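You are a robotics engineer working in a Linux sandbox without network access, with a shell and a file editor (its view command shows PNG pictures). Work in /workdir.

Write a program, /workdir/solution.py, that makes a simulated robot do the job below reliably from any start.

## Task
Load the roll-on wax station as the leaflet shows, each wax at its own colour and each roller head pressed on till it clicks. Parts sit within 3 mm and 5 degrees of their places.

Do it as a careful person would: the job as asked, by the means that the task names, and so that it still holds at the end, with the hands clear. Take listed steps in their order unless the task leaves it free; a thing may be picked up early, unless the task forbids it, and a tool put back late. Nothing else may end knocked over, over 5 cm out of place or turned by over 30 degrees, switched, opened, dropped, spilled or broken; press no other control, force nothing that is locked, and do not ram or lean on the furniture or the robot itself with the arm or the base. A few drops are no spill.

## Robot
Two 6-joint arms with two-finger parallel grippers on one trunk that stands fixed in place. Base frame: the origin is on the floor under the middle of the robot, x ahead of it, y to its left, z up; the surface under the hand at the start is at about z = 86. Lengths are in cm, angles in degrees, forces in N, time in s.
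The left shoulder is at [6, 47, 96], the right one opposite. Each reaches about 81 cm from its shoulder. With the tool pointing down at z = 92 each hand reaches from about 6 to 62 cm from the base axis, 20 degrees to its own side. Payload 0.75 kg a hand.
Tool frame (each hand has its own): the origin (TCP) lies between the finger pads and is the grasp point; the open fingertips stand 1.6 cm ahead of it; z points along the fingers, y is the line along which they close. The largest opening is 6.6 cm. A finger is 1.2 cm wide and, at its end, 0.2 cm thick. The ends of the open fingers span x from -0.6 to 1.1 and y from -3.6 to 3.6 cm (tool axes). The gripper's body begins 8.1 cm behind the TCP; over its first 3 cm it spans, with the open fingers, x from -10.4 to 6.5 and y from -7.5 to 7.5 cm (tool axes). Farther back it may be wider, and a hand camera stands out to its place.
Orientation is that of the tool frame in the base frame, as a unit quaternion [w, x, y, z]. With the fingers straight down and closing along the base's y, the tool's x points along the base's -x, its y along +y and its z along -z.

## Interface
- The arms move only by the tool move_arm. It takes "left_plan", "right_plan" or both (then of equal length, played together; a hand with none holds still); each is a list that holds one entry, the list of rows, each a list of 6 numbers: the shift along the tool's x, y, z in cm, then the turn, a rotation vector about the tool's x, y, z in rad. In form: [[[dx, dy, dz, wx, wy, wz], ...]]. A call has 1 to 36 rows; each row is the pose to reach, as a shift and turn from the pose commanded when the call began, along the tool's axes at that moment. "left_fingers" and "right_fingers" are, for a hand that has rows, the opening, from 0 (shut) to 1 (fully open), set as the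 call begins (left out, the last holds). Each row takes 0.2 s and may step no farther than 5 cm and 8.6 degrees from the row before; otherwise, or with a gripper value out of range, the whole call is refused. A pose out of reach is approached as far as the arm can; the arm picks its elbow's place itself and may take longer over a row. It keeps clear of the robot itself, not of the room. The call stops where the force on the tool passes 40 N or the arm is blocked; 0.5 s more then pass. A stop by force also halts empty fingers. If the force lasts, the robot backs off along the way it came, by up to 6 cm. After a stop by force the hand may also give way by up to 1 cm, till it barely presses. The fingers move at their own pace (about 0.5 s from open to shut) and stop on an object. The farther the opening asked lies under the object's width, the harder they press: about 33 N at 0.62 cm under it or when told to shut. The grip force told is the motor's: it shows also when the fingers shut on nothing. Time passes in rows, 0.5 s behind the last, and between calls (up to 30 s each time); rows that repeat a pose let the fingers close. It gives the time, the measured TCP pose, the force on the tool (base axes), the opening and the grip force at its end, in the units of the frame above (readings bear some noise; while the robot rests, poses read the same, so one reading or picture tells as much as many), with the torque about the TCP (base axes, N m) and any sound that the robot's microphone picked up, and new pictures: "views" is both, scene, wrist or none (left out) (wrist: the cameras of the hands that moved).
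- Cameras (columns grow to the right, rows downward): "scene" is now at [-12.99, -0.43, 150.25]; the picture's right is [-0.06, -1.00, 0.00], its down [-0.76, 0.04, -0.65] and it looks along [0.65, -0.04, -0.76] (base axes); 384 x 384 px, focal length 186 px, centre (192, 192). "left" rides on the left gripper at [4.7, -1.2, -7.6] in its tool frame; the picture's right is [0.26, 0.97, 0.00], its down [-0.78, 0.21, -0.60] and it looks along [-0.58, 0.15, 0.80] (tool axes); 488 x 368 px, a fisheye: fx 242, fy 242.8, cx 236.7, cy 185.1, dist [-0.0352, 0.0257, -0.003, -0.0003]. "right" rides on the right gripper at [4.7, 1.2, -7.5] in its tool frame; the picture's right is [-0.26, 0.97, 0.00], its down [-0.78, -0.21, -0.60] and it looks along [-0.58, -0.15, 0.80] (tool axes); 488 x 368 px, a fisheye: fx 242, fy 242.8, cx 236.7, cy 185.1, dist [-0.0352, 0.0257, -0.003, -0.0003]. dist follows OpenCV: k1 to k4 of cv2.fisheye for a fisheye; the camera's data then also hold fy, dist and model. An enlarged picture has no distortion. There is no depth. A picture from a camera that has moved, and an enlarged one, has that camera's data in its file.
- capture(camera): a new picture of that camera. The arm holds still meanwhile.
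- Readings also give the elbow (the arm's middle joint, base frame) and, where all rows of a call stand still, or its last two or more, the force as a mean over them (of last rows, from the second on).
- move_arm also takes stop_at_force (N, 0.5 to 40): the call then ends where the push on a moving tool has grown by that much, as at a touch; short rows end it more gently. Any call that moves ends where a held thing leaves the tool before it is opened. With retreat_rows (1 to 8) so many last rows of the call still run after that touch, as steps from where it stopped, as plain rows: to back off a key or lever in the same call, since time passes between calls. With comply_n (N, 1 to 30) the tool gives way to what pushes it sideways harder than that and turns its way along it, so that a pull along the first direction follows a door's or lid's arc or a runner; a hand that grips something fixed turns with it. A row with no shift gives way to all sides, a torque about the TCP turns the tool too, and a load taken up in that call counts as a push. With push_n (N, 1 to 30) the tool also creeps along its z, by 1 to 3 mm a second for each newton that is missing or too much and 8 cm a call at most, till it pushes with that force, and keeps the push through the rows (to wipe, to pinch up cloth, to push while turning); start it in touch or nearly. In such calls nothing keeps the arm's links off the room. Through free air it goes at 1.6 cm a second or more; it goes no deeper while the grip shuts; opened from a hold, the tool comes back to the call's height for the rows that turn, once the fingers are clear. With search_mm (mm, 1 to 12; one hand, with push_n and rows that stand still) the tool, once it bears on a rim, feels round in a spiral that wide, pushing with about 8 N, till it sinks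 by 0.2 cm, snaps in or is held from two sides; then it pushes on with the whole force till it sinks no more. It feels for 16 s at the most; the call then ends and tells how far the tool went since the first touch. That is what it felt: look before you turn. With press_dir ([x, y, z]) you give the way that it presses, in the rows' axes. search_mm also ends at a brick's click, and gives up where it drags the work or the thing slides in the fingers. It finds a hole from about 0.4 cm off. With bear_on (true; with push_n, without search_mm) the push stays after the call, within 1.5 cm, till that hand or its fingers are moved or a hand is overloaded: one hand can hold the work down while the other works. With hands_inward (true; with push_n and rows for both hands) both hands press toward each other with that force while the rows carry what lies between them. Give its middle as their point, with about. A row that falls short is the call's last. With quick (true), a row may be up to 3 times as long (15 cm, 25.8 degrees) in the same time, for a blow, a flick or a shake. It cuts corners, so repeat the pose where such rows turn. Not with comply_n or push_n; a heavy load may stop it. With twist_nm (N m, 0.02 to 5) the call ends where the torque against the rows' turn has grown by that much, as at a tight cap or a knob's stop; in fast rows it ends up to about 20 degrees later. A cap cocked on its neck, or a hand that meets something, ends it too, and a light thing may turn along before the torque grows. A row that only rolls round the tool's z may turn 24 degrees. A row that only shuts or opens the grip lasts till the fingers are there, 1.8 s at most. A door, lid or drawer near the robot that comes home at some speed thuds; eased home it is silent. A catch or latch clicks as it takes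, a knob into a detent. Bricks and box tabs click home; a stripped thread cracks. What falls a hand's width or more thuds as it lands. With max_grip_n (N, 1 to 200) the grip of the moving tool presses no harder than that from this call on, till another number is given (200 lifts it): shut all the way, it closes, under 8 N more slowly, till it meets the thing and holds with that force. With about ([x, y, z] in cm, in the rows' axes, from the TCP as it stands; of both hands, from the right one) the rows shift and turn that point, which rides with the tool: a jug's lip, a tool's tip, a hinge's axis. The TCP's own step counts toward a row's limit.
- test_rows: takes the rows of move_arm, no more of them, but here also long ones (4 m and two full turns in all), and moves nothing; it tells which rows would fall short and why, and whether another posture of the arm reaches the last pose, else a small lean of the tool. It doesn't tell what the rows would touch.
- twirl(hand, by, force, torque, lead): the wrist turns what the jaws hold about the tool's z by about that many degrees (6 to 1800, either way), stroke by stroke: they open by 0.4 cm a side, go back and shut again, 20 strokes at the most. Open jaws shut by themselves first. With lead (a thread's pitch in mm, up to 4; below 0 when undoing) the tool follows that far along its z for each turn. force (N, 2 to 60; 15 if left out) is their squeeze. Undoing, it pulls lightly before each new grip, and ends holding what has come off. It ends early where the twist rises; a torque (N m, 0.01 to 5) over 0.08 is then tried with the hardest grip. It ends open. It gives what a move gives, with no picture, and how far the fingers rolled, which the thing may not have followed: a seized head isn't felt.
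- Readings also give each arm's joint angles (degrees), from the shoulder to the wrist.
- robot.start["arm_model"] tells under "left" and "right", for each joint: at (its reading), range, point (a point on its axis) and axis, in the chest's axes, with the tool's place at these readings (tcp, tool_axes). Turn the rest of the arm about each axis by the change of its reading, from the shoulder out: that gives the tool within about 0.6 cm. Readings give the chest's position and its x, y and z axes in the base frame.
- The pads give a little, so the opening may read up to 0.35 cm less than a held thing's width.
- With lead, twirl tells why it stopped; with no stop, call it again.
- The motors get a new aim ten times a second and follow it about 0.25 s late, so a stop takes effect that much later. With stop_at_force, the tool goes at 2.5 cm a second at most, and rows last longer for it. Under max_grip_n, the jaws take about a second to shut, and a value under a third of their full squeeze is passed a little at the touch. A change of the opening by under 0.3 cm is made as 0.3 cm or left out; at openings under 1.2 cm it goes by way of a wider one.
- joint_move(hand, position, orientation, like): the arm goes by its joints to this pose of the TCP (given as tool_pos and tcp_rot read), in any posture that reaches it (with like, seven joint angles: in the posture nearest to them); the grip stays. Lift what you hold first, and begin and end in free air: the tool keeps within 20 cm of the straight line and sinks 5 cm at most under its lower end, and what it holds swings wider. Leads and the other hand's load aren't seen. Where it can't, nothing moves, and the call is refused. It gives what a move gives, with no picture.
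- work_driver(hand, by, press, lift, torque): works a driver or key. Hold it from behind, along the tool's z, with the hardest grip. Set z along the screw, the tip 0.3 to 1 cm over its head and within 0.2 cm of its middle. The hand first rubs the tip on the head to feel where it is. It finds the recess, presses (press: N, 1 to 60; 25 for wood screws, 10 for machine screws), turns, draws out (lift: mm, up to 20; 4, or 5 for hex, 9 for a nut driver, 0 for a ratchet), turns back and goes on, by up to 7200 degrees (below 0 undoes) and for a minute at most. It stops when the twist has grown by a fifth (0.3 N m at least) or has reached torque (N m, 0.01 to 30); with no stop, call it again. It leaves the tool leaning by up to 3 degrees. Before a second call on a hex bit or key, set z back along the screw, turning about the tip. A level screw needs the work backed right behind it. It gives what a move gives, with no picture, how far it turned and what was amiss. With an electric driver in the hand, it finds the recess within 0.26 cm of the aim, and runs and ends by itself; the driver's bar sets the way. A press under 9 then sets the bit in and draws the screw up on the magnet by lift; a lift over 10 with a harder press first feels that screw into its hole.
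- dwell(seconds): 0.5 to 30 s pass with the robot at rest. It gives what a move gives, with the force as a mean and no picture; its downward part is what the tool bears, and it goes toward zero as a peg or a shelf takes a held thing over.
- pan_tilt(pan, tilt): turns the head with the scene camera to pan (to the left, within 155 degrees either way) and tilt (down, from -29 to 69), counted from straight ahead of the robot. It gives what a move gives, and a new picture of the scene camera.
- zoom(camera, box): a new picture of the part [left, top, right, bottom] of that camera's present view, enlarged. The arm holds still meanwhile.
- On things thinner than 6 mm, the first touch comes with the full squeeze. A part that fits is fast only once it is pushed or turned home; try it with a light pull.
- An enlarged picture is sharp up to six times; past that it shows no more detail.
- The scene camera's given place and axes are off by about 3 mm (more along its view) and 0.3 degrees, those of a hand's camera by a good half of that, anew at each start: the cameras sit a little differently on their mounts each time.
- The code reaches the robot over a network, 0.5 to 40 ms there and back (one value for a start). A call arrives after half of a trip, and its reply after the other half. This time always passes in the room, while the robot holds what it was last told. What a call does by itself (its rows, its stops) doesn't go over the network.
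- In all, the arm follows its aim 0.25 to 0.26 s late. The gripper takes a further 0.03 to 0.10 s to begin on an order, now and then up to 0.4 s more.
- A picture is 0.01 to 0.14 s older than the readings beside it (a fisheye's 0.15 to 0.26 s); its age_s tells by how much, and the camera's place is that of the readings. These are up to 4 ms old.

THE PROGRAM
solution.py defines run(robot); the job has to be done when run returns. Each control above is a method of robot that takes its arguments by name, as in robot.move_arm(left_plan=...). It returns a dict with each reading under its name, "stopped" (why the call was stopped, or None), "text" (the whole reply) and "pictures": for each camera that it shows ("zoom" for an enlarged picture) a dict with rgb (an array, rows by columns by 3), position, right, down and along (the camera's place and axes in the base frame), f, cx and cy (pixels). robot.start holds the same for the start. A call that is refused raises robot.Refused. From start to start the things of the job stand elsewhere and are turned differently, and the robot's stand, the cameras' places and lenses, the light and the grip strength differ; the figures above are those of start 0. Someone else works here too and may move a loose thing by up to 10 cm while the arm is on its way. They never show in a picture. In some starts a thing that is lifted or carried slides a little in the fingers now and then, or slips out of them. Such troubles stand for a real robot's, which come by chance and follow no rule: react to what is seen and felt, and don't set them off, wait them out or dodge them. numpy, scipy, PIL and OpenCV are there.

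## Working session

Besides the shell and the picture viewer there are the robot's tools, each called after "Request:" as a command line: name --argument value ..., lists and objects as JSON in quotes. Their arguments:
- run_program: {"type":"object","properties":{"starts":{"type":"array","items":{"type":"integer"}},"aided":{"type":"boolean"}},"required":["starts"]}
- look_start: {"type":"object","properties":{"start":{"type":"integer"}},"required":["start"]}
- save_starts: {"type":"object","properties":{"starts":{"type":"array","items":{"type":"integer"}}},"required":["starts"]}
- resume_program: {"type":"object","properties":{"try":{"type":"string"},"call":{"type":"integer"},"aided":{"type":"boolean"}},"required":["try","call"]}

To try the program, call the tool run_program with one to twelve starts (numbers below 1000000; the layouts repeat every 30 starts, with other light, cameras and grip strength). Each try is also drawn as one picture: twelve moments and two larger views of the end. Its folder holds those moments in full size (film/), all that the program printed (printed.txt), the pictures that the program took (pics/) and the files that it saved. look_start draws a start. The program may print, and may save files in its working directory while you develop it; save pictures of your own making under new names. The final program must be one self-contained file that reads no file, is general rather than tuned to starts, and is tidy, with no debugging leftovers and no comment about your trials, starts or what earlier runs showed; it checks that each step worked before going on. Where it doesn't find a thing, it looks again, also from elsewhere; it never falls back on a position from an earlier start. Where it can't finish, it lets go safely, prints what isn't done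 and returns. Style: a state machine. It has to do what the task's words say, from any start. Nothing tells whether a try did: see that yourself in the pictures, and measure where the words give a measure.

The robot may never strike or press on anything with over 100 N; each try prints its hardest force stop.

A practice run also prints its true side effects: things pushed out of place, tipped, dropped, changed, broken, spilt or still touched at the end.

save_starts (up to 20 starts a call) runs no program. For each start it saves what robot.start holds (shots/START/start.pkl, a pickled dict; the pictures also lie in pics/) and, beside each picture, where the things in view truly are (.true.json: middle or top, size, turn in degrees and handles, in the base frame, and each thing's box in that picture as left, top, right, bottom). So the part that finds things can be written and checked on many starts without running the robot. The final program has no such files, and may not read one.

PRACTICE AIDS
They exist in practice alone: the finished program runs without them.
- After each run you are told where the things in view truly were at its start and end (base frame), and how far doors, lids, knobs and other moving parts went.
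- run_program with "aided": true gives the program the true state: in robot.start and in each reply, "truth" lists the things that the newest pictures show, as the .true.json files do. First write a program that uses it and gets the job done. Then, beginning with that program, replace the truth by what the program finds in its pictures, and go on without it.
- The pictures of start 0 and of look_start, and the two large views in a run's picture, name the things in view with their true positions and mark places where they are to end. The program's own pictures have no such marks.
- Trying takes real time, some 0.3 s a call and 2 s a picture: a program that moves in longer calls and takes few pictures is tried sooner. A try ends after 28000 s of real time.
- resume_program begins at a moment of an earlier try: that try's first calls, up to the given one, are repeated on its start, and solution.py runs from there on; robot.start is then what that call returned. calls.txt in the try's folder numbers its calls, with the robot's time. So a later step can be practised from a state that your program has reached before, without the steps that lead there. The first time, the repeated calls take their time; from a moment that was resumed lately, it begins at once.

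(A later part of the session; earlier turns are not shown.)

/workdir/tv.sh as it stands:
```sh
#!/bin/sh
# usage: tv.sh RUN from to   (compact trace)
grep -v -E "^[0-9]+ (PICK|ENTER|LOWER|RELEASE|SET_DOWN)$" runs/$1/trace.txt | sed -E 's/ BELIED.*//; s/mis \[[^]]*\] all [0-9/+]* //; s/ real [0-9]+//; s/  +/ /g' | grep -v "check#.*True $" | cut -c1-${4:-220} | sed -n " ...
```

Request:
run_program --starts '[49,60,62,63,64,66,67,69,73,74,75,79]'

```text
start 49: the program ran to its end; ended at 902 s after 558 calls; force stops 0; side effects: none; picture: runs/019_start49/film.png
truly, at the start (base frame, cm): wax heater dock middle [32.6, 37.2, 87.7], turned 91.0 degrees; cartridge heater middle [40.7, 11.6, 91.3], turned -96.0 degrees; honey wax refill middle [31.3, -5.8, 92.0], turned -67.0 degrees; dust cover middle [26.0, -16.1, 87.7], turned -91.0 degrees; cartridge heater middle [38.7, 3.1, 91.3], turned -91.0 degrees; rose wax refill middle [32.4, 13.1, 92.0], turned -91.0 degrees; dust cover middle [32.2, -16.3, 87.7], turned -91.0 degrees; cartridge heater middle [38.4, -6.7, 91.3], turned -91.0 degrees; azulene wax refill middle [31.2, 3.2, 92.0], turned -166.0 degrees; dust cover middle [38.4, -16.5, 87.7], turned -91.0 degrees; yellow roller head middle [26.1, 3.5, 87.8], turned -91.0 degrees; pink roller head middle [25.1, -8.9, 87.5], turned -173.0 degrees; blue roller head middle [28.0, 11.2, 87.5], turned 130.0 degrees; waxing parts tray middle [32.6, -1.6, 86.4], turned -91.0 degrees; practice pad middle [54.5, -6.0, 87.1], turned -90.0 degrees; facial sponge middle [52.0, -25.0, 87.2]
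truly, at the end (base frame, cm): wax heater dock middle [32.6, 37.2, 87.7], turned 91.0 degrees; cartridge heater middle [31.7, 29.1, 92.3], turned 91.0 degrees; honey wax refill middle [31.7, 29.0, 94.6], turned -89.0 degrees; dust cover middle [31.7, 29.0, 101.1], turned -89.0 degrees; cartridge heater middle [31.6, 37.1, 92.3], turned -89.0 degrees; rose wax refill middle [31.5, 37.1, 94.6], turned -89.0 degrees; dust cover middle [31.6, 37.1, 101.1], turned -89.0 degrees; cartridge heater middle [31.5, 45.1, 92.3], turned 91.0 degrees; azulene wax refill middle [31.5, 45.1, 94.6], turned -90.0 degrees; dust cover middle [38.4, -16.5, 87.7], turned -91.0 degrees; yellow roller head middle [31.7, 29.0, 100.8], turned -89.0 degrees; pink roller head middle [31.5, 37.1, 100.8], turned 91.0 degrees; blue roller head middle [31.5, 45.1, 100.8], turned -91.0 degrees; open clay mask tub middle [53.0, 37.0, 87.5], turned -90.0 degrees; facial sponge middle [52.0, -25.0, 87.2]; facial sponge middle [55.0, -34.0, 87.2]
truly, parts that move: palettes drawer slides from 0 (shut) to 308 (open) mm: 0 at the start, 0 to 0 on the way, 0 at the end; sachets drawer slides from 0 (shut) to 308 (open) mm: 0 at the start, 0 to 0 on the way, 0 at the end; bench scale tare button slides from 0 (shut) to 2 (open) mm: -0 at the start, -0 to -0 on the way, -0 at the end; lash cases drawer slides from 0 (shut) to 308 (open) mm: 0 at the start, 0 to 0 on the way, 0 at the end
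PICK: something has been moved
Not done: azulene cover
real 1474 s, moves 14, troubles 1

start 60: the program ran to its end; ended at 1314 s after 981 calls; force stops 0; side effects: none; picture: runs/019_start60/film.png
truly, at the start (base frame, cm): wax heater dock middle [42.2, 14.7, 87.7], turned -88.0 degrees; cartridge heater middle [48.4, -6.8, 91.3], turned -90.0 degrees; honey wax refill middle [36.0, -27.0, 92.0], turned 43.0 degrees; dust cover middle [36.2, -38.5, 87.7], turned 42.0 degrees; cartridge heater middle [48.4, -16.6, 91.3], turned -90.0 degrees; rose wax refill middle [42.1, -3.2, 92.0], turned 22.0 degrees; dust cover middle [42.5, -36.2, 87.7], turned -90.0 degrees; cartridge heater middle [48.5, -26.4, 91.3], turned -90.0 degrees; azulene wax refill middle [41.9, -16.6, 92.0], turned -90.0 degrees; dust cover middle [48.7, -36.2, 87.7], turned -90.0 degrees; yellow roller head middle [36.2, -14.3, 87.5], turned 47.0 degrees; pink roller head middle [37.3, -21.2, 87.5], turned 30.0 degrees; blue roller head middle [35.8, -6.8, 87.8], turned -90.0 degrees; waxing parts tray middle [42.5, -21.5, 86.4], turned -90.0 degrees; practice pad middle [64.5, -26.0, 87.1], turned -90.0 degrees; palettes drawer middle [50.4, -16.0, 74.2], slid to 0.0 (shut 0.0, open 30.8)
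truly, at the end (base frame, cm): wax heater dock middle [42.2, 14.7, 87.7], turned -87.0 degrees; cartridge heater middle [43.6, 6.7, 92.3], turned -87.0 degrees; honey wax refill middle [42.8, 22.8, 94.6], turned 92.0 degrees; dust cover middle [42.7, 22.9, 101.2], turned -87.0 degrees; cartridge heater middle [43.2, 14.7, 92.3], turned -87.0 degrees; rose wax refill middle [43.2, 14.7, 94.6], turned 93.0 degrees; dust cover middle [43.2, 14.7, 101.1], turned 94.0 degrees; cartridge heater middle [42.8, 22.8, 92.3], turned 93.0 degrees; azulene wax refill middle [43.6, 6.7, 94.6], turned -88.0 degrees; dust cover middle [43.7, 6.6, 101.1], turned -87.0 degrees; yellow roller head middle [42.8, 22.8, 100.8], turned -87.0 degrees; pink roller head middle [43.2, 14.7, 100.8], turned 94.0 degrees; blue roller head middle [43.6, 6.7, 100.8], turned -87.0 degrees; wax station leaflet middle [43.5, 57.0, 99.3], turned -84.0 degrees; waxing parts tray middle [42.2, -21.6, 86.4], turned -89.0 degrees
truly, parts that move: palettes drawer slides from 0 (shut) to 308 (open) mm: 0 at the start, 0 to 0 on the way, 0 at the end; sachets drawer slides from 0 (shut) to 308 (open) mm: 0 at the start, 0 to 0 on the way, 0 at the end; bench scale tare button slides from 0 (shut) to 2 (open) mm: -0 at the start, -0 to -0 on the way, -0 at the end; lash cases drawer slides from 0 (shut) to 308 (open) mm: 0 at the start, 0 to 0 on the way, 0 at the end; ampoules drawer slides from 0 (shut) to 308 (open) mm: 0 at the start, 0 to 0 on the way, 0 at the end
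PICK: something has been moved
The wax station is loaded.
real 1587 s, moves 25, troubles 1

start 62: the program ran to its end; ended at 1093 s after 810 calls; force stops 0; side effects: none; picture: runs/019_start62/film.png
truly, at the start (base frame, cm): wax heater dock middle [46.5, 26.3, 87.7], turned -85.0 degrees; cartridge heater middle [48.8, 3.0, 91.3], turned -87.0 degrees; honey wax refill middle [43.5, -16.9, 92.0], turned -87.0 degrees; dust cover middle [38.1, -29.7, 87.7], turned -16.0 degrees; cartridge heater middle [49.4, -6.7, 91.3], turned -87.0 degrees; rose wax refill middle [42.3, 2.6, 92.0], turned -87.0 degrees; dust cover middle [44.6, -26.7, 87.7], turned -87.0 degrees; cartridge heater middle [50.0, -16.5, 91.3], turned -87.0 degrees; azulene wax refill middle [42.9, -7.1, 92.0], turned -87.0 degrees; dust cover middle [50.8, -26.3, 87.7], turned -87.0 degrees; yellow roller head middle [36.8, -7.5, 87.8], turned -87.0 degrees; pink roller head middle [37.6, -15.8, 87.5], turned 86.0 degrees; blue roller head middle [37.3, 5.3, 87.5], turned 26.0 degrees; waxing parts tray middle [43.7, -12.0, 86.4], turned -87.0 degrees; practice pad middle [64.5, -16.0, 87.1], turned -90.0 degrees; palettes drawer middle [50.4, -6.0, 74.2], slid to 0.0 (shut 0.0, open 30.8)
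truly, at the end (base frame, cm): wax heater dock middle [46.5, 26.3, 87.7], turned -85.0 degrees; cartridge heater middle [48.3, 18.3, 92.3], turned -85.0 degrees; honey wax refill middle [46.8, 34.3, 94.6], turned 94.0 degrees; dust cover middle [46.9, 34.3, 101.2], turned -85.0 degrees; cartridge heater middle [47.5, 26.3, 92.3], turned -85.0 degrees; rose wax refill middle [47.6, 26.2, 94.6], turned -85.0 degrees; dust cover middle [47.6, 26.2, 101.2], turned -84.0 degrees; cartridge heater middle [46.8, 34.3, 92.3], turned 95.0 degrees; azulene wax refill middle [48.3, 18.3, 94.6], turned -84.0 degrees; dust cover middle [48.4, 18.3, 101.1], turned -85.0 degrees; yellow roller head middle [46.8, 34.3, 100.8], turned 95.0 degrees; pink roller head middle [47.6, 26.2, 100.8], turned 96.0 degrees; blue roller head middle [48.3, 18.3, 100.8], turned 95.0 degrees; wax station leaflet middle [45.0, 65.5, 99.3], turned -87.0 degrees
truly, parts that move: palettes drawer slides from 0 (shut) to 308 (open) mm: 0 at the start, 0 to 0 on the way, 0 at the end; bench scale tare button slides from 0 (shut) to 2 (open) mm: -0 at the start, -0 to -0 on the way, -0 at the end; sachets drawer slides from 0 (shut) to 308 (open) mm: 0 at the start, 0 to 0 on the way, 0 at the end; ampoules drawer slides from 0 (shut) to 308 (open) mm: 0 at the start, 0 to 0 on the way, 0 at the end
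The wax station is loaded.
real 1386 s, moves 21, troubles 0

start 63: the program ran to its end; ended at 1008 s after 708 calls; force stops 0; side effects: none; picture: runs/019_start63/film.png
truly, at the start (base frame, cm): wax heater dock middle [37.3, 30.7, 87.7], turned -96.0 degrees; cartridge heater middle [43.8, 9.3, 91.3], turned -87.0 degrees; honey wax refill middle [38.5, -8.5, 92.0], turned -90.0 degrees; dust cover middle [34.2, -22.1, 87.7], turned -73.0 degrees; cartridge heater middle [44.4, -0.5, 91.3], turned -87.0 degrees; rose wax refill middle [37.0, 4.5, 92.0], turned -5.0 degrees; dust cover middle [39.5, -20.4, 87.7], turned -87.0 degrees; cartridge heater middle [44.9, -10.3, 91.3], turned -87.0 degrees; azulene wax refill middle [37.9, -0.8, 92.0], turned -87.0 degrees; dust cover middle [45.7, -20.0, 87.7], turned -87.0 degrees; yellow roller head middle [30.9, -3.3, 87.5], turned 102.0 degrees; pink roller head middle [33.1, -13.2, 87.5], turned -143.0 degrees; blue roller head middle [31.2, 8.6, 87.8], turned -87.0 degrees; waxing parts tray middle [38.7, -5.7, 86.4], turned -87.0 degrees; practice pad middle [59.5, -11.0, 87.1], turned -90.0 degrees; practice pad middle [59.5, 10.0, 87.1], turned -90.0 degrees
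truly, at the end (base frame, cm): wax heater dock middle [37.3, 30.7, 87.7], turned -96.0 degrees; cartridge heater middle [37.4, 22.6, 92.3], turned -96.0 degrees; honey wax refill middle [39.2, 38.6, 94.6], turned 83.0 degrees; dust cover middle [39.2, 38.5, 101.1], turned 83.0 degrees; cartridge heater middle [38.3, 30.5, 92.3], turned -96.0 degrees; rose wax refill middle [38.3, 30.5, 94.6], turned -96.0 degrees; dust cover middle [38.3, 30.5, 101.1], turned -95.0 degrees; cartridge heater middle [39.2, 38.5, 92.3], turned 83.0 degrees; azulene wax refill middle [37.4, 22.5, 94.6], turned -96.0 degrees; dust cover middle [37.5, 22.6, 101.2], turned -96.0 degrees; yellow roller head middle [39.2, 38.6, 100.8], turned -98.0 degrees; pink roller head middle [38.3, 30.5, 100.8], turned 85.0 degrees; blue roller head middle [37.4, 22.5, 100.8], turned -97.0 degrees; wax station leaflet middle [37.5, 68.8, 99.3], turned -87.0 degrees
truly, parts that move: palettes drawer slides from 0 (shut) to 308 (open) mm: 0 at the start, 0 to 0 on the way, 0 at the end; sachets drawer slides from 0 (shut) to 308 (open) mm: 0 at the start, 0 to 0 on the way, 0 at the end; bench scale tare button slides from 0 (shut) to 2 (open) mm: -0 at the start, -0 to -0 on the way, -0 at the end; lash cases drawer slides from 0 (shut) to 308 (open) mm: 0 at the start, 0 to 0 on the way, 0 at the end
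PICK: something has been moved
The wax station is loaded.
real 1367 s, moves 20, troubles 1

start 64: the program ran to its end; ended at 1050 s after 757 calls; force stops 0; side effects: none; picture: runs/019_start64/film.png
truly, at the start (base frame, cm): wax heater dock middle [32.0, 24.7, 87.7], turned 89.0 degrees; cartridge heater middle [39.0, 1.0, 91.3], turned -91.0 degrees; honey wax refill middle [32.2, -18.4, 92.0], turned -91.0 degrees; dust cover middle [26.3, -28.1, 87.7], turned -91.0 degrees; cartridge heater middle [38.9, -7.3, 91.3], turned 150.0 degrees; rose wax refill middle [32.5, 1.2, 92.0], turned -91.0 degrees; dust cover middle [32.5, -28.2, 87.7], turned -91.0 degrees; cartridge heater middle [38.7, -18.5, 91.3], turned -91.0 degrees; azulene wax refill middle [32.4, -8.6, 92.0], turned -91.0 degrees; dust cover middle [38.7, -28.4, 87.7], turned -91.0 degrees; yellow roller head middle [26.3, -6.3, 87.5], turned 175.0 degrees; pink roller head middle [27.1, -16.2, 87.5], turned 171.0 degrees; blue roller head middle [26.1, 3.3, 87.5], turned 41.0 degrees; waxing parts tray middle [32.8, -13.5, 86.4], turned -91.0 degrees; facial sponge middle [52.0, -35.0, 87.2]; practice pad middle [54.5, -16.0, 87.1], turned -90.0 degrees
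truly, at the end (base frame, cm): wax heater dock middle [32.0, 24.7, 87.7], turned 89.0 degrees; cartridge heater middle [30.9, 16.7, 92.3], turned -91.0 degrees; honey wax refill middle [30.9, 16.6, 94.6], turned -91.0 degrees; dust cover middle [31.0, 16.7, 101.1], turned -91.0 degrees; cartridge heater middle [30.9, 24.7, 92.3], turned 89.0 degrees; rose wax refill middle [30.9, 24.7, 94.6], turned -91.0 degrees; dust cover middle [30.9, 24.7, 101.2], turned -90.0 degrees; cartridge heater middle [31.1, 32.7, 92.3], turned 89.0 degrees; azulene wax refill middle [31.1, 32.8, 94.6], turned 89.0 degrees; dust cover middle [31.1, 32.8, 101.2], turned 89.0 degrees; yellow roller head middle [30.9, 16.6, 100.8], turned 88.0 degrees; pink roller head middle [30.9, 24.7, 100.8], turned 89.0 degrees; blue roller head middle [31.1, 32.8, 100.8], turned -91.0 degrees; wax station leaflet middle [35.0, 61.1, 99.3], turned -96.0 degrees; waxing parts tray middle [32.8, -13.5, 86.4], turned -91.0 degrees; facial sponge middle [52.0, -35.0, 87.2]
truly, parts that move: palettes drawer slides from 0 (shut) to 308 (open) mm: 0 at the start, 0 to 0 on the way, 0 at the end; sachets drawer slides from 0 (shut) to 308 (open) mm: 0 at the start, 0 to 0 on the way, 0 at the end; bench scale tare button slides from 0 (shut) to 2 (open) mm: -0 at the start, -0 to -0 on the way, -0 at the end; lash cases drawer slides from 0 (shut) to 308 (open) mm: 0 at the start, 0 to 0 on the way, 0 at the end; ampoules drawer slides from 0 (shut) to 308 (open) mm: 0 at the start, 0 to 0 on the way, 0 at the end
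The wax station is loaded.
real 1381 s, moves 21, troubles 0

start 66: the program ran to its end; ended at 1113 s after 792 calls; force stops 1, the hardest at 43 N; side effects: none; picture: runs/019_start66/film.png
truly, at the start (base frame, cm): wax heater dock middle [41.8, 34.5, 87.7], turned -75.0 degrees; cartridge heater middle [45.9, 8.9, 91.3], turned -93.0 degrees; honey wax refill middle [38.7, -13.2, 92.0], turned -57.0 degrees; dust cover middle [32.0, -19.7, 87.7], turned -93.0 degrees; cartridge heater middle [45.3, -0.9, 91.3], turned -93.0 degrees; rose wax refill middle [39.3, 7.9, 92.0], turned 177.0 degrees; dust cover middle [38.2, -20.1, 87.7], turned -93.0 degrees; cartridge heater middle [44.7, -10.7, 91.3], turned -93.0 degrees; azulene wax refill middle [38.6, -2.1, 92.0], turned -55.0 degrees; dust cover middle [43.8, -21.9, 87.7], turned -90.0 degrees; yellow roller head middle [31.3, -2.8, 87.6], turned -61.0 degrees; pink roller head middle [32.5, -12.8, 87.5], turned 64.0 degrees; blue roller head middle [33.3, 9.6, 87.8], turned -93.0 degrees; waxing parts tray middle [39.0, -5.4, 86.4], turned -93.0 degrees; practice pad middle [59.5, 15.0, 87.1], turned -90.0 degrees; practice pad middle [59.5, -6.0, 87.1], turned -90.0 degrees
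truly, at the end (base frame, cm): wax heater dock middle [41.8, 34.5, 87.7], turned -75.0 degrees; cartridge heater middle [44.9, 27.0, 92.3], turned -75.0 degrees; honey wax refill middle [40.7, 42.5, 94.6], turned 105.0 degrees; dust cover middle [44.8, 26.9, 101.1], turned -74.0 degrees; cartridge heater middle [42.7, 34.8, 92.3], turned 105.0 degrees; rose wax refill middle [42.7, 34.8, 94.6], turned 105.0 degrees; dust cover middle [42.6, 34.7, 101.2], turned -75.0 degrees; cartridge heater middle [40.7, 42.5, 92.3], turned -75.0 degrees; azulene wax refill middle [44.8, 27.0, 94.6], turned -74.0 degrees; dust cover middle [40.7, 42.5, 101.1], turned 105.0 degrees; yellow roller head middle [40.7, 42.5, 100.8], turned -76.0 degrees; pink roller head middle [42.7, 34.8, 100.8], turned 105.0 degrees; blue roller head middle [44.8, 27.0, 100.8], turned -74.0 degrees
truly, parts that move: palettes drawer slides from 0 (shut) to 308 (open) mm: 0 at the start, 0 to 0 on the way, 0 at the end; bench scale tare button slides from 0 (shut) to 2 (open) mm: -0 at the start, -0 to -0 on the way, -0 at the end; sachets drawer slides from 0 (shut) to 308 (open) mm: 0 at the start, 0 to 0 on the way, 0 at the end; ampoules drawer slides from 0 (shut) to 308 (open) mm: 0 at the start, 0 to 0 on the way, 0 at the end
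PICK: the right arm stopped: stopped in row 3 (right hand): the force on the tool passed its limit at 43 N (the readings are from after the stop); the commanded pose is now the measured one
The wax station is loaded.
real 1489 s, moves 21, troubles 1

start 67: the program ran to its end; ended at 1521 s after 1154 calls; force stops 0; side effects: none; picture: runs/019_start67/film.png
truly, at the start (base frame, cm): wax heater dock middle [45.8, 19.5, 87.7], turned -80.0 degrees; cartridge heater middle [51.2, -2.4, 91.3], turned -91.0 degrees; honey wax refill middle [44.4, -21.8, 92.0], turned -91.0 degrees; dust cover middle [38.5, -31.5, 87.7], turned -91.0 degrees; cartridge heater middle [51.1, -12.2, 91.3], turned -91.0 degrees; rose wax refill middle [43.5, -6.4, 92.0], turned 14.0 degrees; dust cover middle [44.7, -31.7, 87.7], turned -91.0 degrees; cartridge heater middle [50.9, -22.0, 91.3], turned -91.0 degrees; azulene wax refill middle [44.6, -12.0, 92.0], turned -91.0 degrees; dust cover middle [50.9, -31.8, 87.7], turned -91.0 degrees; yellow roller head middle [38.5, -11.9, 87.8], turned -91.0 degrees; pink roller head middle [38.3, -21.7, 87.8], turned -91.0 degrees; blue roller head middle [43.7, -1.3, 87.5], turned 166.0 degrees; waxing parts tray middle [45.0, -17.0, 86.4], turned -91.0 degrees; facial sponge middle [62.0, -40.0, 87.2]; practice pad middle [64.5, -21.0, 87.1], turned -90.0 degrees
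truly, at the end (base frame, cm): wax heater dock middle [45.8, 19.5, 87.7], turned -80.0 degrees; cartridge heater middle [45.3, 27.5, 92.3], turned 100.0 degrees; honey wax refill middle [45.3, 27.5, 94.6], turned -80.0 degrees; dust cover middle [48.3, 11.8, 101.1], turned -80.0 degrees; cartridge heater middle [48.3, 11.8, 92.3], turned -80.0 degrees; rose wax refill middle [46.7, 19.7, 94.6], turned -79.0 degrees; dust cover middle [46.8, 19.7, 101.1], turned -78.0 degrees; cartridge heater middle [46.8, 19.7, 92.3], turned -80.0 degrees; azulene wax refill middle [48.3, 11.8, 94.6], turned -80.0 degrees; dust cover middle [45.3, 27.4, 101.1], turned 101.0 degrees; yellow roller head middle [45.3, 27.5, 100.8], turned -79.0 degrees; pink roller head middle [46.7, 19.7, 100.8], turned -78.0 degrees; blue roller head middle [48.3, 11.8, 100.8], turned 100.0 degrees; wax station leaflet middle [46.6, 55.8, 99.3], turned -89.0 degrees; waxing parts tray middle [45.0, -17.0, 86.4], turned -91.0 degrees
truly, parts that move: palettes drawer slides from 0 (shut) to 308 (open) mm: 0 at the start, 0 to 0 on the way, 0 at the end; sachets drawer slides from 0 (shut) to 308 (open) mm: 0 at the start, 0 to 0 on the way, 0 at the end; bench scale tare button slides from 0 (shut) to 2 (open) mm: -0 at the start, -0 to -0 on the way, -0 at the end
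PICK: something has been moved
The wax station is loaded.
real 1883 s, moves 28, troubles 1

start 69: the program ran to its end; ended at 1152 s after 814 calls; force stops 0; side effects: none; picture: runs/019_start69/film.png
truly, at the start (base frame, cm): wax heater dock middle [35.8, 24.7, 87.7], turned -99.0 degrees; cartridge heater middle [40.2, 0.3, 91.3], turned -89.0 degrees; honey wax refill middle [34.0, -19.4, 92.0], turned -89.0 degrees; dust cover middle [28.5, -29.3, 87.7], turned -89.0 degrees; cartridge heater middle [38.7, -9.4, 91.3], turned -76.0 degrees; rose wax refill middle [35.0, 0.8, 92.0], turned -117.0 degrees; dust cover middle [34.8, -31.2, 87.7], turned 146.0 degrees; cartridge heater middle [40.5, -19.3, 91.3], turned -89.0 degrees; azulene wax refill middle [33.9, -9.7, 92.0], turned -89.0 degrees; dust cover middle [40.9, -29.1, 87.7], turned -89.0 degrees; yellow roller head middle [28.8, -12.2, 87.5], turned -36.0 degrees; pink roller head middle [28.4, -18.7, 87.5], turned 100.0 degrees; blue roller head middle [27.6, 0.0, 87.8], turned -89.0 degrees; waxing parts tray middle [34.4, -14.5, 86.4], turned -89.0 degrees; practice pad middle [54.5, -16.0, 87.1], turned -90.0 degrees; practice pad middle [54.5, 5.0, 87.1], turned -90.0 degrees
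truly, at the end (base frame, cm): wax heater dock middle [35.8, 24.7, 87.7], turned -99.0 degrees; cartridge heater middle [35.5, 16.7, 92.3], turned -99.0 degrees; honey wax refill middle [38.1, 32.5, 94.6], turned 80.0 degrees; dust cover middle [36.7, 24.5, 101.1], turned 81.0 degrees; cartridge heater middle [36.7, 24.5, 92.3], turned -99.0 degrees; rose wax refill middle [36.7, 24.5, 94.6], turned -100.0 degrees; dust cover middle [38.2, 32.5, 101.1], turned 79.0 degrees; cartridge heater middle [38.1, 32.5, 92.3], turned 81.0 degrees; azulene wax refill middle [35.4, 16.7, 94.6], turned -98.0 degrees; dust cover middle [35.5, 16.7, 101.1], turned -99.0 degrees; yellow roller head middle [38.1, 32.5, 100.8], turned -101.0 degrees; pink roller head middle [36.7, 24.5, 100.8], turned 80.0 degrees; blue roller head middle [35.4, 16.7, 100.8], turned -99.0 degrees; wax station leaflet middle [32.6, 66.3, 99.3], turned -90.0 degrees; waxing parts tray middle [34.5, -14.5, 86.4], turned -89.0 degrees; facial sponge middle [52.0, -35.0, 87.2]
truly, parts that move: palettes drawer slides from 0 (shut) to 308 (open) mm: 0 at the start, 0 to 0 on the way, 0 at the end; bench scale tare button slides from 0 (shut) to 2 (open) mm: -0 at the start, -0 to -0 on the way, -0 at the end; sachets drawer slides from 0 (shut) to 308 (open) mm: 0 at the start, 0 to 0 on the way, 0 at the end; lash cases drawer slides from 0 (shut) to 308 (open) mm: 0 at the start, 0 to 0 on the way, 0 at the end; ampoules drawer slides from 0 (shut) to 308 (open) mm: 0 at the start, 0 to 0 on the way, 0 at the end
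PICK: something has been moved
The wax station is loaded.
real 1466 s, moves 22, troubles 1

start 73: the program ran to its end; ended at 1022 s after 777 calls; force stops 0; side effects: none; picture: runs/019_start73/film.png
truly, at the start (base frame, cm): wax heater dock middle [43.5, 28.2, 87.7], turned -93.0 degrees; cartridge heater middle [43.6, 7.6, 91.3], turned -87.0 degrees; honey wax refill middle [38.0, -13.7, 92.0], turned -102.0 degrees; dust cover middle [31.2, -23.5, 87.7], turned -85.0 degrees; cartridge heater middle [42.0, -1.1, 91.3], turned -10.0 degrees; rose wax refill middle [37.1, 7.3, 92.0], turned -87.0 degrees; dust cover middle [39.0, -22.1, 87.7], turned -87.0 degrees; cartridge heater middle [44.9, -9.1, 91.3], turned 51.0 degrees; azulene wax refill middle [32.0, 2.4, 92.0], turned 105.0 degrees; dust cover middle [45.2, -21.8, 87.7], turned -87.0 degrees; yellow roller head middle [33.6, -6.1, 87.5], turned 77.0 degrees; pink roller head middle [31.9, -12.6, 87.8], turned -87.0 degrees; blue roller head middle [30.0, 9.8, 87.5], turned -85.0 degrees; waxing parts tray middle [38.3, -7.4, 86.4], turned -87.0 degrees; practice pad middle [59.5, -11.0, 87.1], turned -90.0 degrees; practice pad middle [59.5, 10.0, 87.1], turned -90.0 degrees
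truly, at the end (base frame, cm): wax heater dock middle [43.5, 28.2, 87.7], turned -93.0 degrees; cartridge heater middle [44.1, 20.2, 92.3], turned -94.0 degrees; honey wax refill middle [44.9, 36.1, 94.6], turned 87.0 degrees; dust cover middle [45.0, 36.1, 101.2], turned 86.0 degrees; cartridge heater middle [44.5, 28.1, 92.3], turned -93.0 degrees; rose wax refill middle [44.5, 28.1, 94.6], turned -92.0 degrees; dust cover middle [44.4, 28.0, 101.1], turned -92.0 degrees; cartridge heater middle [44.9, 36.1, 92.3], turned -93.0 degrees; azulene wax refill middle [44.1, 20.3, 94.6], turned 86.0 degrees; dust cover middle [44.0, 20.3, 101.1], turned -93.0 degrees; yellow roller head middle [44.9, 36.1, 100.8], turned -94.0 degrees; pink roller head middle [44.5, 28.1, 100.8], turned -92.0 degrees; blue roller head middle [44.1, 20.3, 100.8], turned 87.0 degrees; wax station leaflet middle [37.6, 70.5, 99.3], turned -88.0 degrees
truly, parts that move: palettes drawer slides from 0 (shut) to 308 (open) mm: 0 at the start, 0 to 0 on the way, 0 at the end; bench scale tare button slides from 0 (shut) to 2 (open) mm: -0 at the start, -0 to -0 on the way, -0 at the end; sachets drawer slides from 0 (shut) to 308 (open) mm: 0 at the start, 0 to 0 on the way, 0 at the end; ampoules drawer slides from 0 (shut) to 308 (open) mm: 0 at the start, 0 to 0 on the way, 0 at the end
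SET_DOWN: something has been moved
The wax station is loaded.
real 1403 s, moves 19, troubles 1

start 74: the program ran to its end; ended at 986 s after 672 calls; force stops 0; side effects: none; picture: runs/019_start74/film.png
truly, at the start (base frame, cm): wax heater dock middle [35.1, 35.0, 87.7], turned 108.0 degrees; cartridge heater middle [39.4, 11.0, 91.3], turned 43.0 degrees; honey wax refill middle [32.4, -10.4, 92.0], turned -106.0 degrees; dust cover middle [25.9, -18.2, 87.7], turned -3.0 degrees; cartridge heater middle [38.7, 2.1, 91.3], turned -91.0 degrees; rose wax refill middle [32.4, 12.0, 92.0], turned -91.0 degrees; dust cover middle [32.4, -17.4, 87.7], turned -91.0 degrees; cartridge heater middle [38.6, -7.7, 91.3], turned -91.0 degrees; azulene wax refill middle [32.6, 3.4, 92.0], turned 6.0 degrees; dust cover middle [38.5, -15.1, 87.7], turned 148.0 degrees; yellow roller head middle [26.1, 2.3, 87.8], turned -91.0 degrees; pink roller head middle [31.2, -2.5, 87.5], turned 70.0 degrees; blue roller head middle [26.8, 13.9, 87.5], turned 46.0 degrees; waxing parts tray middle [32.6, -2.7, 86.4], turned -91.0 degrees; practice pad middle [54.5, -6.0, 87.1], turned -90.0 degrees; practice pad middle [54.5, 15.0, 87.1], turned -90.0 degrees
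truly, at the end (base frame, cm): wax heater dock middle [35.1, 35.0, 87.7], turned 108.0 degrees; cartridge heater middle [36.6, 27.1, 92.3], turned 108.0 degrees; honey wax refill middle [36.6, 27.1, 94.6], turned -72.0 degrees; dust cover middle [31.6, 42.3, 101.1], turned -71.0 degrees; cartridge heater middle [31.6, 42.3, 92.3], turned 108.0 degrees; rose wax refill middle [34.1, 34.6, 94.6], turned -72.0 degrees; dust cover middle [34.2, 34.6, 101.1], turned 108.0 degrees; cartridge heater middle [34.1, 34.7, 92.3], turned 108.0 degrees; azulene wax refill middle [31.6, 42.3, 94.6], turned 108.0 degrees; dust cover middle [36.6, 27.0, 101.2], turned -72.0 degrees; yellow roller head middle [36.6, 27.1, 100.8], turned -72.0 degrees; pink roller head middle [34.1, 34.6, 100.8], turned 108.0 degrees; blue roller head middle [31.6, 42.3, 100.8], turned 108.0 degrees; open clay mask tub middle [53.0, 37.0, 87.5], turned -90.0 degrees; wax station leaflet middle [35.1, 73.2, 99.3], turned -88.0 degrees; facial sponge middle [52.0, -25.0, 87.2]
truly, parts that move: palettes drawer slides from 0 (shut) to 308 (open) mm: 0 at the start, 0 to 0 on the way, 0 at the end; bench scale tare button slides from 0 (shut) to 2 (open) mm: -0 at the start, -0 to -0 on the way, -0 at the end; sachets drawer slides from 0 (shut) to 308 (open) mm: 0 at the start, 0 to 0 on the way, 0 at the end; lash cases drawer slides from 0 (shut) to 308 (open) mm: 0 at the start, 0 to 0 on the way, 0 at the end; ampoules drawer slides from 0 (shut) to 308 (open) mm: 0 at the start, 0 to 0 on the way, 0 at the end
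PICK: something has been moved
The wax station is loaded.
real 1323 s, moves 19, troubles 1

start 75: the program ran to its end; ended at 462 s after 258 calls; force stops 0; side effects: practice pad was pushed out of place; practice pad was pushed out of place; picture: runs/019_start75/film.png
truly, at the start (base frame, cm): wax heater dock middle [38.5, 26.4, 87.7], turned -92.0 degrees; cartridge heater middle [42.8, -0.8, 91.3], turned 83.0 degrees; honey wax refill middle [33.1, -18.0, 92.0], turned -94.0 degrees; dust cover middle [26.7, -27.3, 87.7], turned -94.0 degrees; cartridge heater middle [39.8, -11.0, 91.3], turned 178.0 degrees; rose wax refill middle [34.6, 1.6, 92.0], turned -94.0 degrees; dust cover middle [32.9, -27.8, 87.7], turned -94.0 degrees; cartridge heater middle [38.9, -20.4, 91.3], turned 71.0 degrees; azulene wax refill middle [33.9, -8.2, 92.0], turned -94.0 degrees; dust cover middle [39.1, -28.2, 87.7], turned -94.0 degrees; yellow roller head middle [27.8, -7.7, 87.8], turned -94.0 degrees; pink roller head middle [28.5, -14.0, 87.5], turned -128.0 degrees; blue roller head middle [27.9, -2.5, 87.5], turned -18.0 degrees; waxing parts tray middle [34.0, -13.1, 86.4], turned -94.0 degrees; facial sponge middle [52.0, -35.0, 87.2]; practice pad middle [54.5, -16.0, 87.1], turned -90.0 degrees
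truly, at the end (base frame, cm): wax heater dock middle [38.5, 26.4, 87.7], turned -92.0 degrees; cartridge heater middle [39.2, 18.4, 92.3], turned 88.0 degrees; honey wax refill middle [33.0, -17.9, 92.0], turned -94.0 degrees; dust cover middle [26.7, -27.3, 87.7], turned -94.0 degrees; cartridge heater middle [39.5, 26.3, 92.3], turned -92.0 degrees; rose wax refill middle [38.4, -20.1, 92.0], turned -88.0 degrees; dust cover middle [32.9, -27.7, 87.7], turned -94.0 degrees; cartridge heater middle [41.4, -2.8, 88.5], turned 161.0 degrees; azulene wax refill middle [27.7, -20.3, 92.0], turned -150.0 degrees; dust cover middle [39.1, -28.2, 87.7], turned -94.0 degrees; yellow roller head middle [27.6, -7.7, 87.8], turned -94.0 degrees; pink roller head middle [28.3, -13.9, 87.5], turned -127.0 degrees; blue roller head middle [28.6, 1.6, 87.5], turned 90.0 degrees; wax station leaflet middle [32.8, 66.4, 99.3], turned -88.0 degrees; facial sponge middle [51.8, -36.3, 87.2]; waxing parts tray middle [33.9, -13.1, 86.4], turned -94.0 degrees
truly, parts that move: palettes drawer slides from 0 (shut) to 308 (open) mm: 0 at the start, 0 to 0 on the way, 0 at the end; bench scale tare button slides from 0 (shut) to 2 (open) mm: -0 at the start, -0 to -0 on the way, -0 at the end; sachets drawer slides from 0 (shut) to 308 (open) mm: 0 at the start, 0 to 0 on the way, 0 at the end
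Not done: honey heater, honey refill, honey head, honey cover, rose refill, rose head, rose cover, azulene refill, azulene head, azulene cover
real 843 s, moves 7, troubles 0

start 79: the program ran to its end; ended at 799 s after 589 calls; force stops 0; side effects: none; picture: runs/019_start79/film.png
truly, at the start (base frame, cm): wax heater dock middle [32.6, 37.2, 87.7], turned 91.0 degrees; cartridge heater middle [40.7, 11.6, 91.3], turned -96.0 degrees; honey wax refill middle [31.3, -5.8, 92.0], turned -67.0 degrees; dust cover middle [26.0, -16.1, 87.7], turned -91.0 degrees; cartridge heater middle [38.7, 3.2, 91.3], turned -91.0 degrees; rose wax refill middle [32.4, 13.1, 92.0], turned -91.0 degrees; dust cover middle [32.2, -16.3, 87.7], turned -91.0 degrees; cartridge heater middle [38.4, -6.6, 91.3], turned -91.0 degrees; azulene wax refill middle [31.2, 3.2, 92.0], turned -166.0 degrees; dust cover middle [38.4, -16.5, 87.7], turned -91.0 degrees; yellow roller head middle [26.1, 3.5, 87.8], turned -91.0 degrees; pink roller head middle [25.1, -8.9, 87.5], turned -173.0 degrees; blue roller head middle [28.0, 11.2, 87.5], turned 130.0 degrees; waxing parts tray middle [32.6, -1.6, 86.4], turned -91.0 degrees; open clay mask tub middle [53.0, 37.0, 87.5], turned -90.0 degrees; practice pad middle [54.5, 15.0, 87.1], turned -90.0 degrees
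truly, at the end (base frame, cm): wax heater dock middle [32.6, 37.2, 87.7], turned 91.0 degrees; cartridge heater middle [31.7, 29.1, 92.3], turned -89.0 degrees; honey wax refill middle [31.7, 29.1, 94.6], turned -89.0 degrees; dust cover middle [31.7, 29.1, 101.1], turned 91.0 degrees; cartridge heater middle [31.6, 37.1, 92.3], turned -88.0 degrees; rose wax refill middle [31.6, 37.1, 94.6], turned -88.0 degrees; dust cover middle [31.6, 37.1, 101.1], turned -88.0 degrees; cartridge heater middle [31.5, 45.1, 92.3], turned 90.0 degrees; azulene wax refill middle [31.5, 45.1, 94.6], turned -90.0 degrees; dust cover middle [31.4, 45.2, 101.1], turned 89.0 degrees; yellow roller head middle [31.7, 29.1, 100.8], turned -89.0 degrees; pink roller head middle [31.6, 37.1, 100.8], turned 91.0 degrees; blue roller head middle [31.5, 45.1, 100.8], turned -91.0 degrees; open clay mask tub middle [53.0, 37.0, 87.5], turned -90.0 degrees; facial sponge middle [52.0, -25.0, 87.2]; facial sponge middle [55.0, -34.0, 87.2]
truly, parts that move: palettes drawer slides from 0 (shut) to 308 (open) mm: 0 at the start, 0 to 0 on the way, 0 at the end; sachets drawer slides from 0 (shut) to 308 (open) mm: 0 at the start, 0 to 0 on the way, 0 at the end; bench scale tare button slides from 0 (shut) to 2 (open) mm: -0 at the start, -0 to -0 on the way, -0 at the end; lash cases drawer slides from 0 (shut) to 308 (open) mm: 0 at the start, 0 to 0 on the way, 0 at the end
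The wax station is loaded.
real 1150 s, moves 16, troubles 0
```

```bash
cd /workdir; ./tv.sh 019_start75 1 200 230 | cut -c1-215; echo; awk '$1>=600' runs/019_start49/trace.txt | grep -E "MOVE|LOST|FOUND|TROUBLE|find#|down#|False|SEARCH|FINISH" | cut -c1-150
```

```text
0 SEARCH
14 find#0 ('dock', 'tray') missing []
14 find#1 ('refill', 'heater') missing []
57 down#2 right [-.5 -.9 -.9 2.3 2.4 -1.4] 719/1006
70 down#3 left [.5 -.5 .7 -1.5 0 3] 1064/1301
70 find#4 ('heater', 'refill', 'head', 'cover') missing ['cover']
111 down#5 right [-.7 -.4 -1 2.4 2.3 -1.8] 744/1010
123 down#6 left [.6 -.1 -.1 -1.6 .6 3.1] 942/1117
123 find#7 ('heater', 'refill', 'head', 'cover') missing []
123 MOVE heater [42.63 -.98 91.3] left final [39.12 18.32 87.41] tilt 40 w 3.7 cost 1.6 call 25
140 look#9 l | heater [.01 -.05 .01][-.2 -.2 -.5] 143/145+174/176 | tool [-.04 0 .1][.3 -.3 .1] 48/90+67/78
149 check#10 True hheat:117/291
149 look#11 l | dock [0 0 0][-.1 0 .2] 57/60+373/399 | tool [.03 .08 -.01][.2 -.1 -.2] 5/43+10/32 | hold [-0 .02 .61][.1 -.5 0] 139/147+160/166
152 look#12 l | dock [-0 -.01 .01][-.1 .1 -0] 62/75+357/393 | tool [-.02 -.03 .01][-.1 0 -0] 14/42+16/33 | hold [.01 0 -0][0 -.1 -0] 145/152+156/164
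158 go [.04 -.06 -.48 .01 .11 .29] F [3.2 -1.4 4.6] w 3.63
160 go [.04 -.09 -1.65 -.13 .03 .22] F [1.1 .6 4.4] w 3.63
160 steer [0 -.03 -1.9 -.06 .05 .05] F [-.1 -.3 3] w 3.63
161 steer [.01 -.02 -1.99 -.06 -.16 -.04] F [2.8 -.7 5.1] w 3.63
162 steer [.06 -.08 -1.99 -.24 -.14 .05] F [-.3 .2 7.9] w 3.63
162 steer [.06 -.07 -2 -.23 -.08 .2] F [-3.6 1.8 8.1] w 3.63
163 steer [.06 -.11 -2 -.39 -.09 .2] F [.3 1 8.7] w 3.63
164 steer [.06 -.1 -2 -.32 -.07 .02] F [2.5 .6 14.4] w 3.63
164 go [.03 -.08 -1.98 -.24 .07 .14] F [-.4 .2 -.8] w 3.63
168 look#13 l | heater [-.03 -.05 -.01][-.1 -.1 -.2] 148/153+146/153 | tool [.04 .01 .02][.2 .1 -.1] 53/93+47/96
168 MOVE heater [39.6 -11.2 91.3] right to [42.02 2.02 86.4] tilt 30 w 3.7 cost 8.5 call 62
184 check#15 True hheat:102/168
184 look#16 r | heater [.17 -.02 .01][.1 .3 -1.1] 158/162+61/85 | tool [.33 .2 .17][-.3 .4 .6] 39/88+0/0
201 check#17 True hheat:36/126
201 look#18 r | tool [.48 .21 -.01][1.3 1.2 .6] 18/52+59/95 | hold [.3 -.03 -.49][.3 -2.3 -.8] 80/176+105/120
205 go [.19 .18 .68 .46 -.37 -.13] F [8.3 8.5 8.8] w 3.66
206 steer [.19 .18 .68 .55 -.41 .36] F [7.1 7.5 6.8] w 3.66
206 steer [.19 .06 .66 .37 -.35 .13] F [5.1 4.5 8.9] w 3.66
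207 steer [.15 .04 .66 .31 -.25 .07] F [3.6 3.1 6] w 3.63
208 steer [.09 .03 .63 .11 -.21 -.09] F [4.6 2.3 9] w 3.63
208 steer [-.04 -.06 .62 -.13 .03 -.03] F [-4.1 -6.1 4.9] w 3.63
209 steer [-.05 -.07 .61 -.13 -.01 .13] F [5.2 3.9 12] w 3.63
210 go [-.06 -.13 .62 -.29 -.01 .13] F [-7.6 -9.9 -3.6] w 3.63
214 look#19 r | heater [-.02 -.35 .08][-.1 -0 .5] 103/166+143/160 | tool [-.01 -.01 .17][-.4 -.2 -.4] 36/86+83/95
214 MOVE heater [42.31 1.92 91.38] left final [39.45 26.31 87.42] tilt 30 w 3.7 cost 0.9 call 95
229 look#22 l | heater [-0 -.2 -.05][-.1 -0 -.6] 167/167+178/182 | tool [0 .01 -.02][-.2 .1 -0] 52/91+53/53
241 look#24 l | dock [.01 -.01 .01][-.2 .1 -0] 134/138+454/484 | tool [.07 .08 -.06][-.1 -0 -.2] 4/30+0/22 | hold [-.03 .03 .02][-.4 -.3 -0] 157/170+145/158
247 look#25 l | dock [-.01 .01 -.01][-.2 .2 .1] 158/165+407/437 | tool [.02 .02 -.03][-.1 0 0] 1/30+2/23 | hold [-.01 0 0][.1 .1 -.1] 169/171+149/157
252 go [-.05 .01 -.49 .19 .22 -.19] F [.6 -.3 3.3] w 3.63
253 go [-.06 -0 -1.62 .15 .16 -.02] F [2.6 -.6 4.3] w 3.63
254 steer [-.02 -.04 -1.77 .15 .32 -.06] F [1.4 -.4 5] w 3.63
254 steer [0 -.1 -1.97 -.36 -.06 -.1] F [6.9 -.7 8.2] w 3.63
255 steer [.01 -.13 -1.98 -.54 -.04 -.02] F [4.7 1.4 10] w 3.63
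256 go [.01 -.13 -1.97 -.54 -.04 -.02] F [.8 .6 -1.4] w 3.63
259 look#26 l | heater [-.03 -.02 -.02][-.1 -0 -.1] 159/160+141/156 | tool [.01 .03 .04][.1 -.1 0] 42/90+54/96
259 MOVE heater [38.66 -20.54 91.3] right to [42.02 2.02 86.4] tilt 30 w 3.7 cost 10.7 call 129
275 look#29 r | heater [-.02 0 .01][-.1 0 -1] 122/168+176/185 | tool [.37 .61 .35][.3 1.6 .6] 32/83+37/39
278 look#30 r | heater [.02 .08 .03][.1 -.1 2] 74/171+104/131 | tool [.05 -.25 .34][-2.1 1.8 -1.7] 32/87+35/46
285 REPLY 142 None {'right hand out of reach, approached as far as the arm can': 'row 10 (row 10: joint 5 at its end (1 is at the shoulder); short by 1.8 cm and 2.0 degrees)'}
295 check#31 True hheat:29/72
295 look#32 r | tool [.3 .01 .42][.4 -0 -.6] 18/95+0/0 | hold [-.45 -.26 .49][-1.5 2.8 -.4] 150/171+66/71
310 go [2.94 -1.95 -1.8 -2.31 -1.53 -5.6] F [-10.4 -10.4 -2.5] w 3.63
310 NOTOUCH
311 go [5.69 -3.68 -2.68 -3.83 -3.31 -11.05] F [-.9 -1.1 5.6] w 3.63
316 look#33 r | heater [-.26 -.25 -.3][6.2 2.5 -.7] 9/81+31/197 | tool [-.07 .12 .05][.1 1 -1.5] 42/95+83/83
316 LOST heater [44.18 .11 90.97]
316 SEARCH
327 FOUND heater [41.87 -3 88.26] up [-.08 1 -.01]
327 find#35 ('refill', 'heater') missing []
327 MOVE rose refill [34.52 1.44 92] right to [38.42 -20.48 86.4] tilt 30 w 2.2 cost 1.3 call 165
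347 look#37 r | refill [.01 -.01 -.02][.1 0 -.5] 75/104+182/192 | tool [-.02 -.36 .26][-.5 -1.2 .4] 34/95+78/95
361 check#38 True rrefi:16/115
361 look#39 r | tool [.73 -.17 -.36][0 0 .4] 16/93+52/95 | hold [-.44 -.3 .07][-.6 -.5 .5] 127/180+112/117
366 go [.06 -.07 .32 -.12 -.12 -.26] F [2.4 .4 4.5] w 2.14
366 steer [-.09 .23 .07 .41 -.02 .52] F [-.4 .3 2.7] w 2.14
367 steer [-.1 .22 .04 .41 -.03 .52] F [-4.8 -1.5 2.4] w 2.14
368 steer [-.03 .25 .02 .38 .13 -.62] F [1.7 -.3 8.2] w 2.14
368 steer [-.04 .21 0 .2 .12 -.54] F [-3.6 -1.7 8.2] w 2.14
369 steer [-.02 .21 0 .21 -.3 .35] F [-7.1 -1.8 9.4] w 2.14
370 go [-.02 .2 .03 .15 -.24 .45] F [-4 -2.1 -2.5] w 2.14
374 look#40 r | refill [-.05 .04 -.01][-.2 -.1 1] 156/200+75/86 | tool [.03 .03 -0][.1 -.2 -0] 32/95+52/96
374 MOVE azulene refill [33.77 -8.36 91.99] right to [27.62 -20.48 86.4] tilt 20 w 2.2 cost 1.9 call 196
383 look#43 r | refill [-0 -.02 .02][-.4 .1 .9] 138/151+191/192 | tool [.18 .15 -.33][.2 0 -.1] 42/95+45/95
396 check#44 True arefi:72/136
396 look#45 r | tool [.14 .26 -.08][-.4 -.2 -.2] 16/93+0/0 | hold [.05 -.12 -.19][-.3 -.6 -.6] 62/172+89/134
401 look#46 r | tool [.12 .25 -.21][-.3 .2 -.2] 13/93+0/0 | hold [-.02 -.19 .04][-1.2 .2 -.6] 108/179+98/105
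404 go [.02 .09 .31 .03 .01 .25] F [.8 1.9 4.4] w 2.14
405 steer [-.07 -0 .09 -0 .13 .21] F [2.3 1.5 3.9] w 2.14
406 steer [-.01 .01 .05 .12 -.05 -.39] F [.7 1.5 7.8] w 2.14
406 steer [.12 .13 .08 .16 -.44 -.14] F [0 .8 9.9] w 2.14
407 go [.11 .1 .09 .15 -.44 -.03] F [-.3 .3 -3.8] w 2.14
410 look#47 r | refill [-.16 -.04 .01][.2 0 -.4] 149/200+143/150 | tool [.01 .06 .05][-0 0 -.1] 42/95+0/0
410 MOVE azulene head [27.81 -2.64 87.47] right to [26.22 2.02 87.5] tilt 0 w 5.0 cost 6.1 call 227
421 look#50 r | head [0 -.01 .01][-.1 .1 -0] 125/138+73/82 | tool [-.06 .26 .03][.3 1.4 -0] 22/85+62/64
435 look#52 r | tool [-.3 -.25 .06][.6 .1 .3] 28/92+13/13 | hold [-.13 -.32 .05][-.3 -.4 -.5] 110/118+0/0
439 go [-.03 .02 .26 .1 .01 .05] F [1.5 4.7 3.7] w 4.93
440 steer [-.04 .02 .08 .22 .01 .05] F [1.9 2.7 4.9] w 4.93
440 steer [-.05 -0 -.04 -.01 .12 -.18] F [-5.1 -12.4 2.7] w 4.93
441 steer [-.04 0 -.04 -.01 .12 -.18] F [-2.1 -5.1 7.2] w 4.93
442 steer [-.04 .02 -.05 -.02 .01 -.19] F [.4 3.2 11.5] w 4.93
443 go [-.03 .02 -.05 -.02 -.11 -.3] F [.7 1.1 .6] w 4.93
446 look#53 r | head [-.07 0 .02][-0 -.4 -.1] 122/137+0/0 | tool [.05 .06 -.12][.4 -.1 .1] 20/76+39/39
446 FINISH

638 MOVE azulene head [27.52 11.49 87.5] left to [26.98 11.95 86.4] tilt -30 w 5.0 cost 9.5 call 410 real 1164
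676 MOVE azulene head [27 11.87 87.79] left final [30.9 45.37 99.3] tilt 20 w 2.2 cost 1.7 call 438 real 1200
723 MOVE cover [25.59 -15.89 87.63] left final [31.15 29.25 99.91] tilt 30 w 2.8 cost 2.3 call 476 real 1281
800 MOVE cover [31.82 -16.03 87.64] left final [30.94 37.34 99.83] tilt 40 w 2.8 cost 4.1 call 521 real 1371
868 FINISH
```

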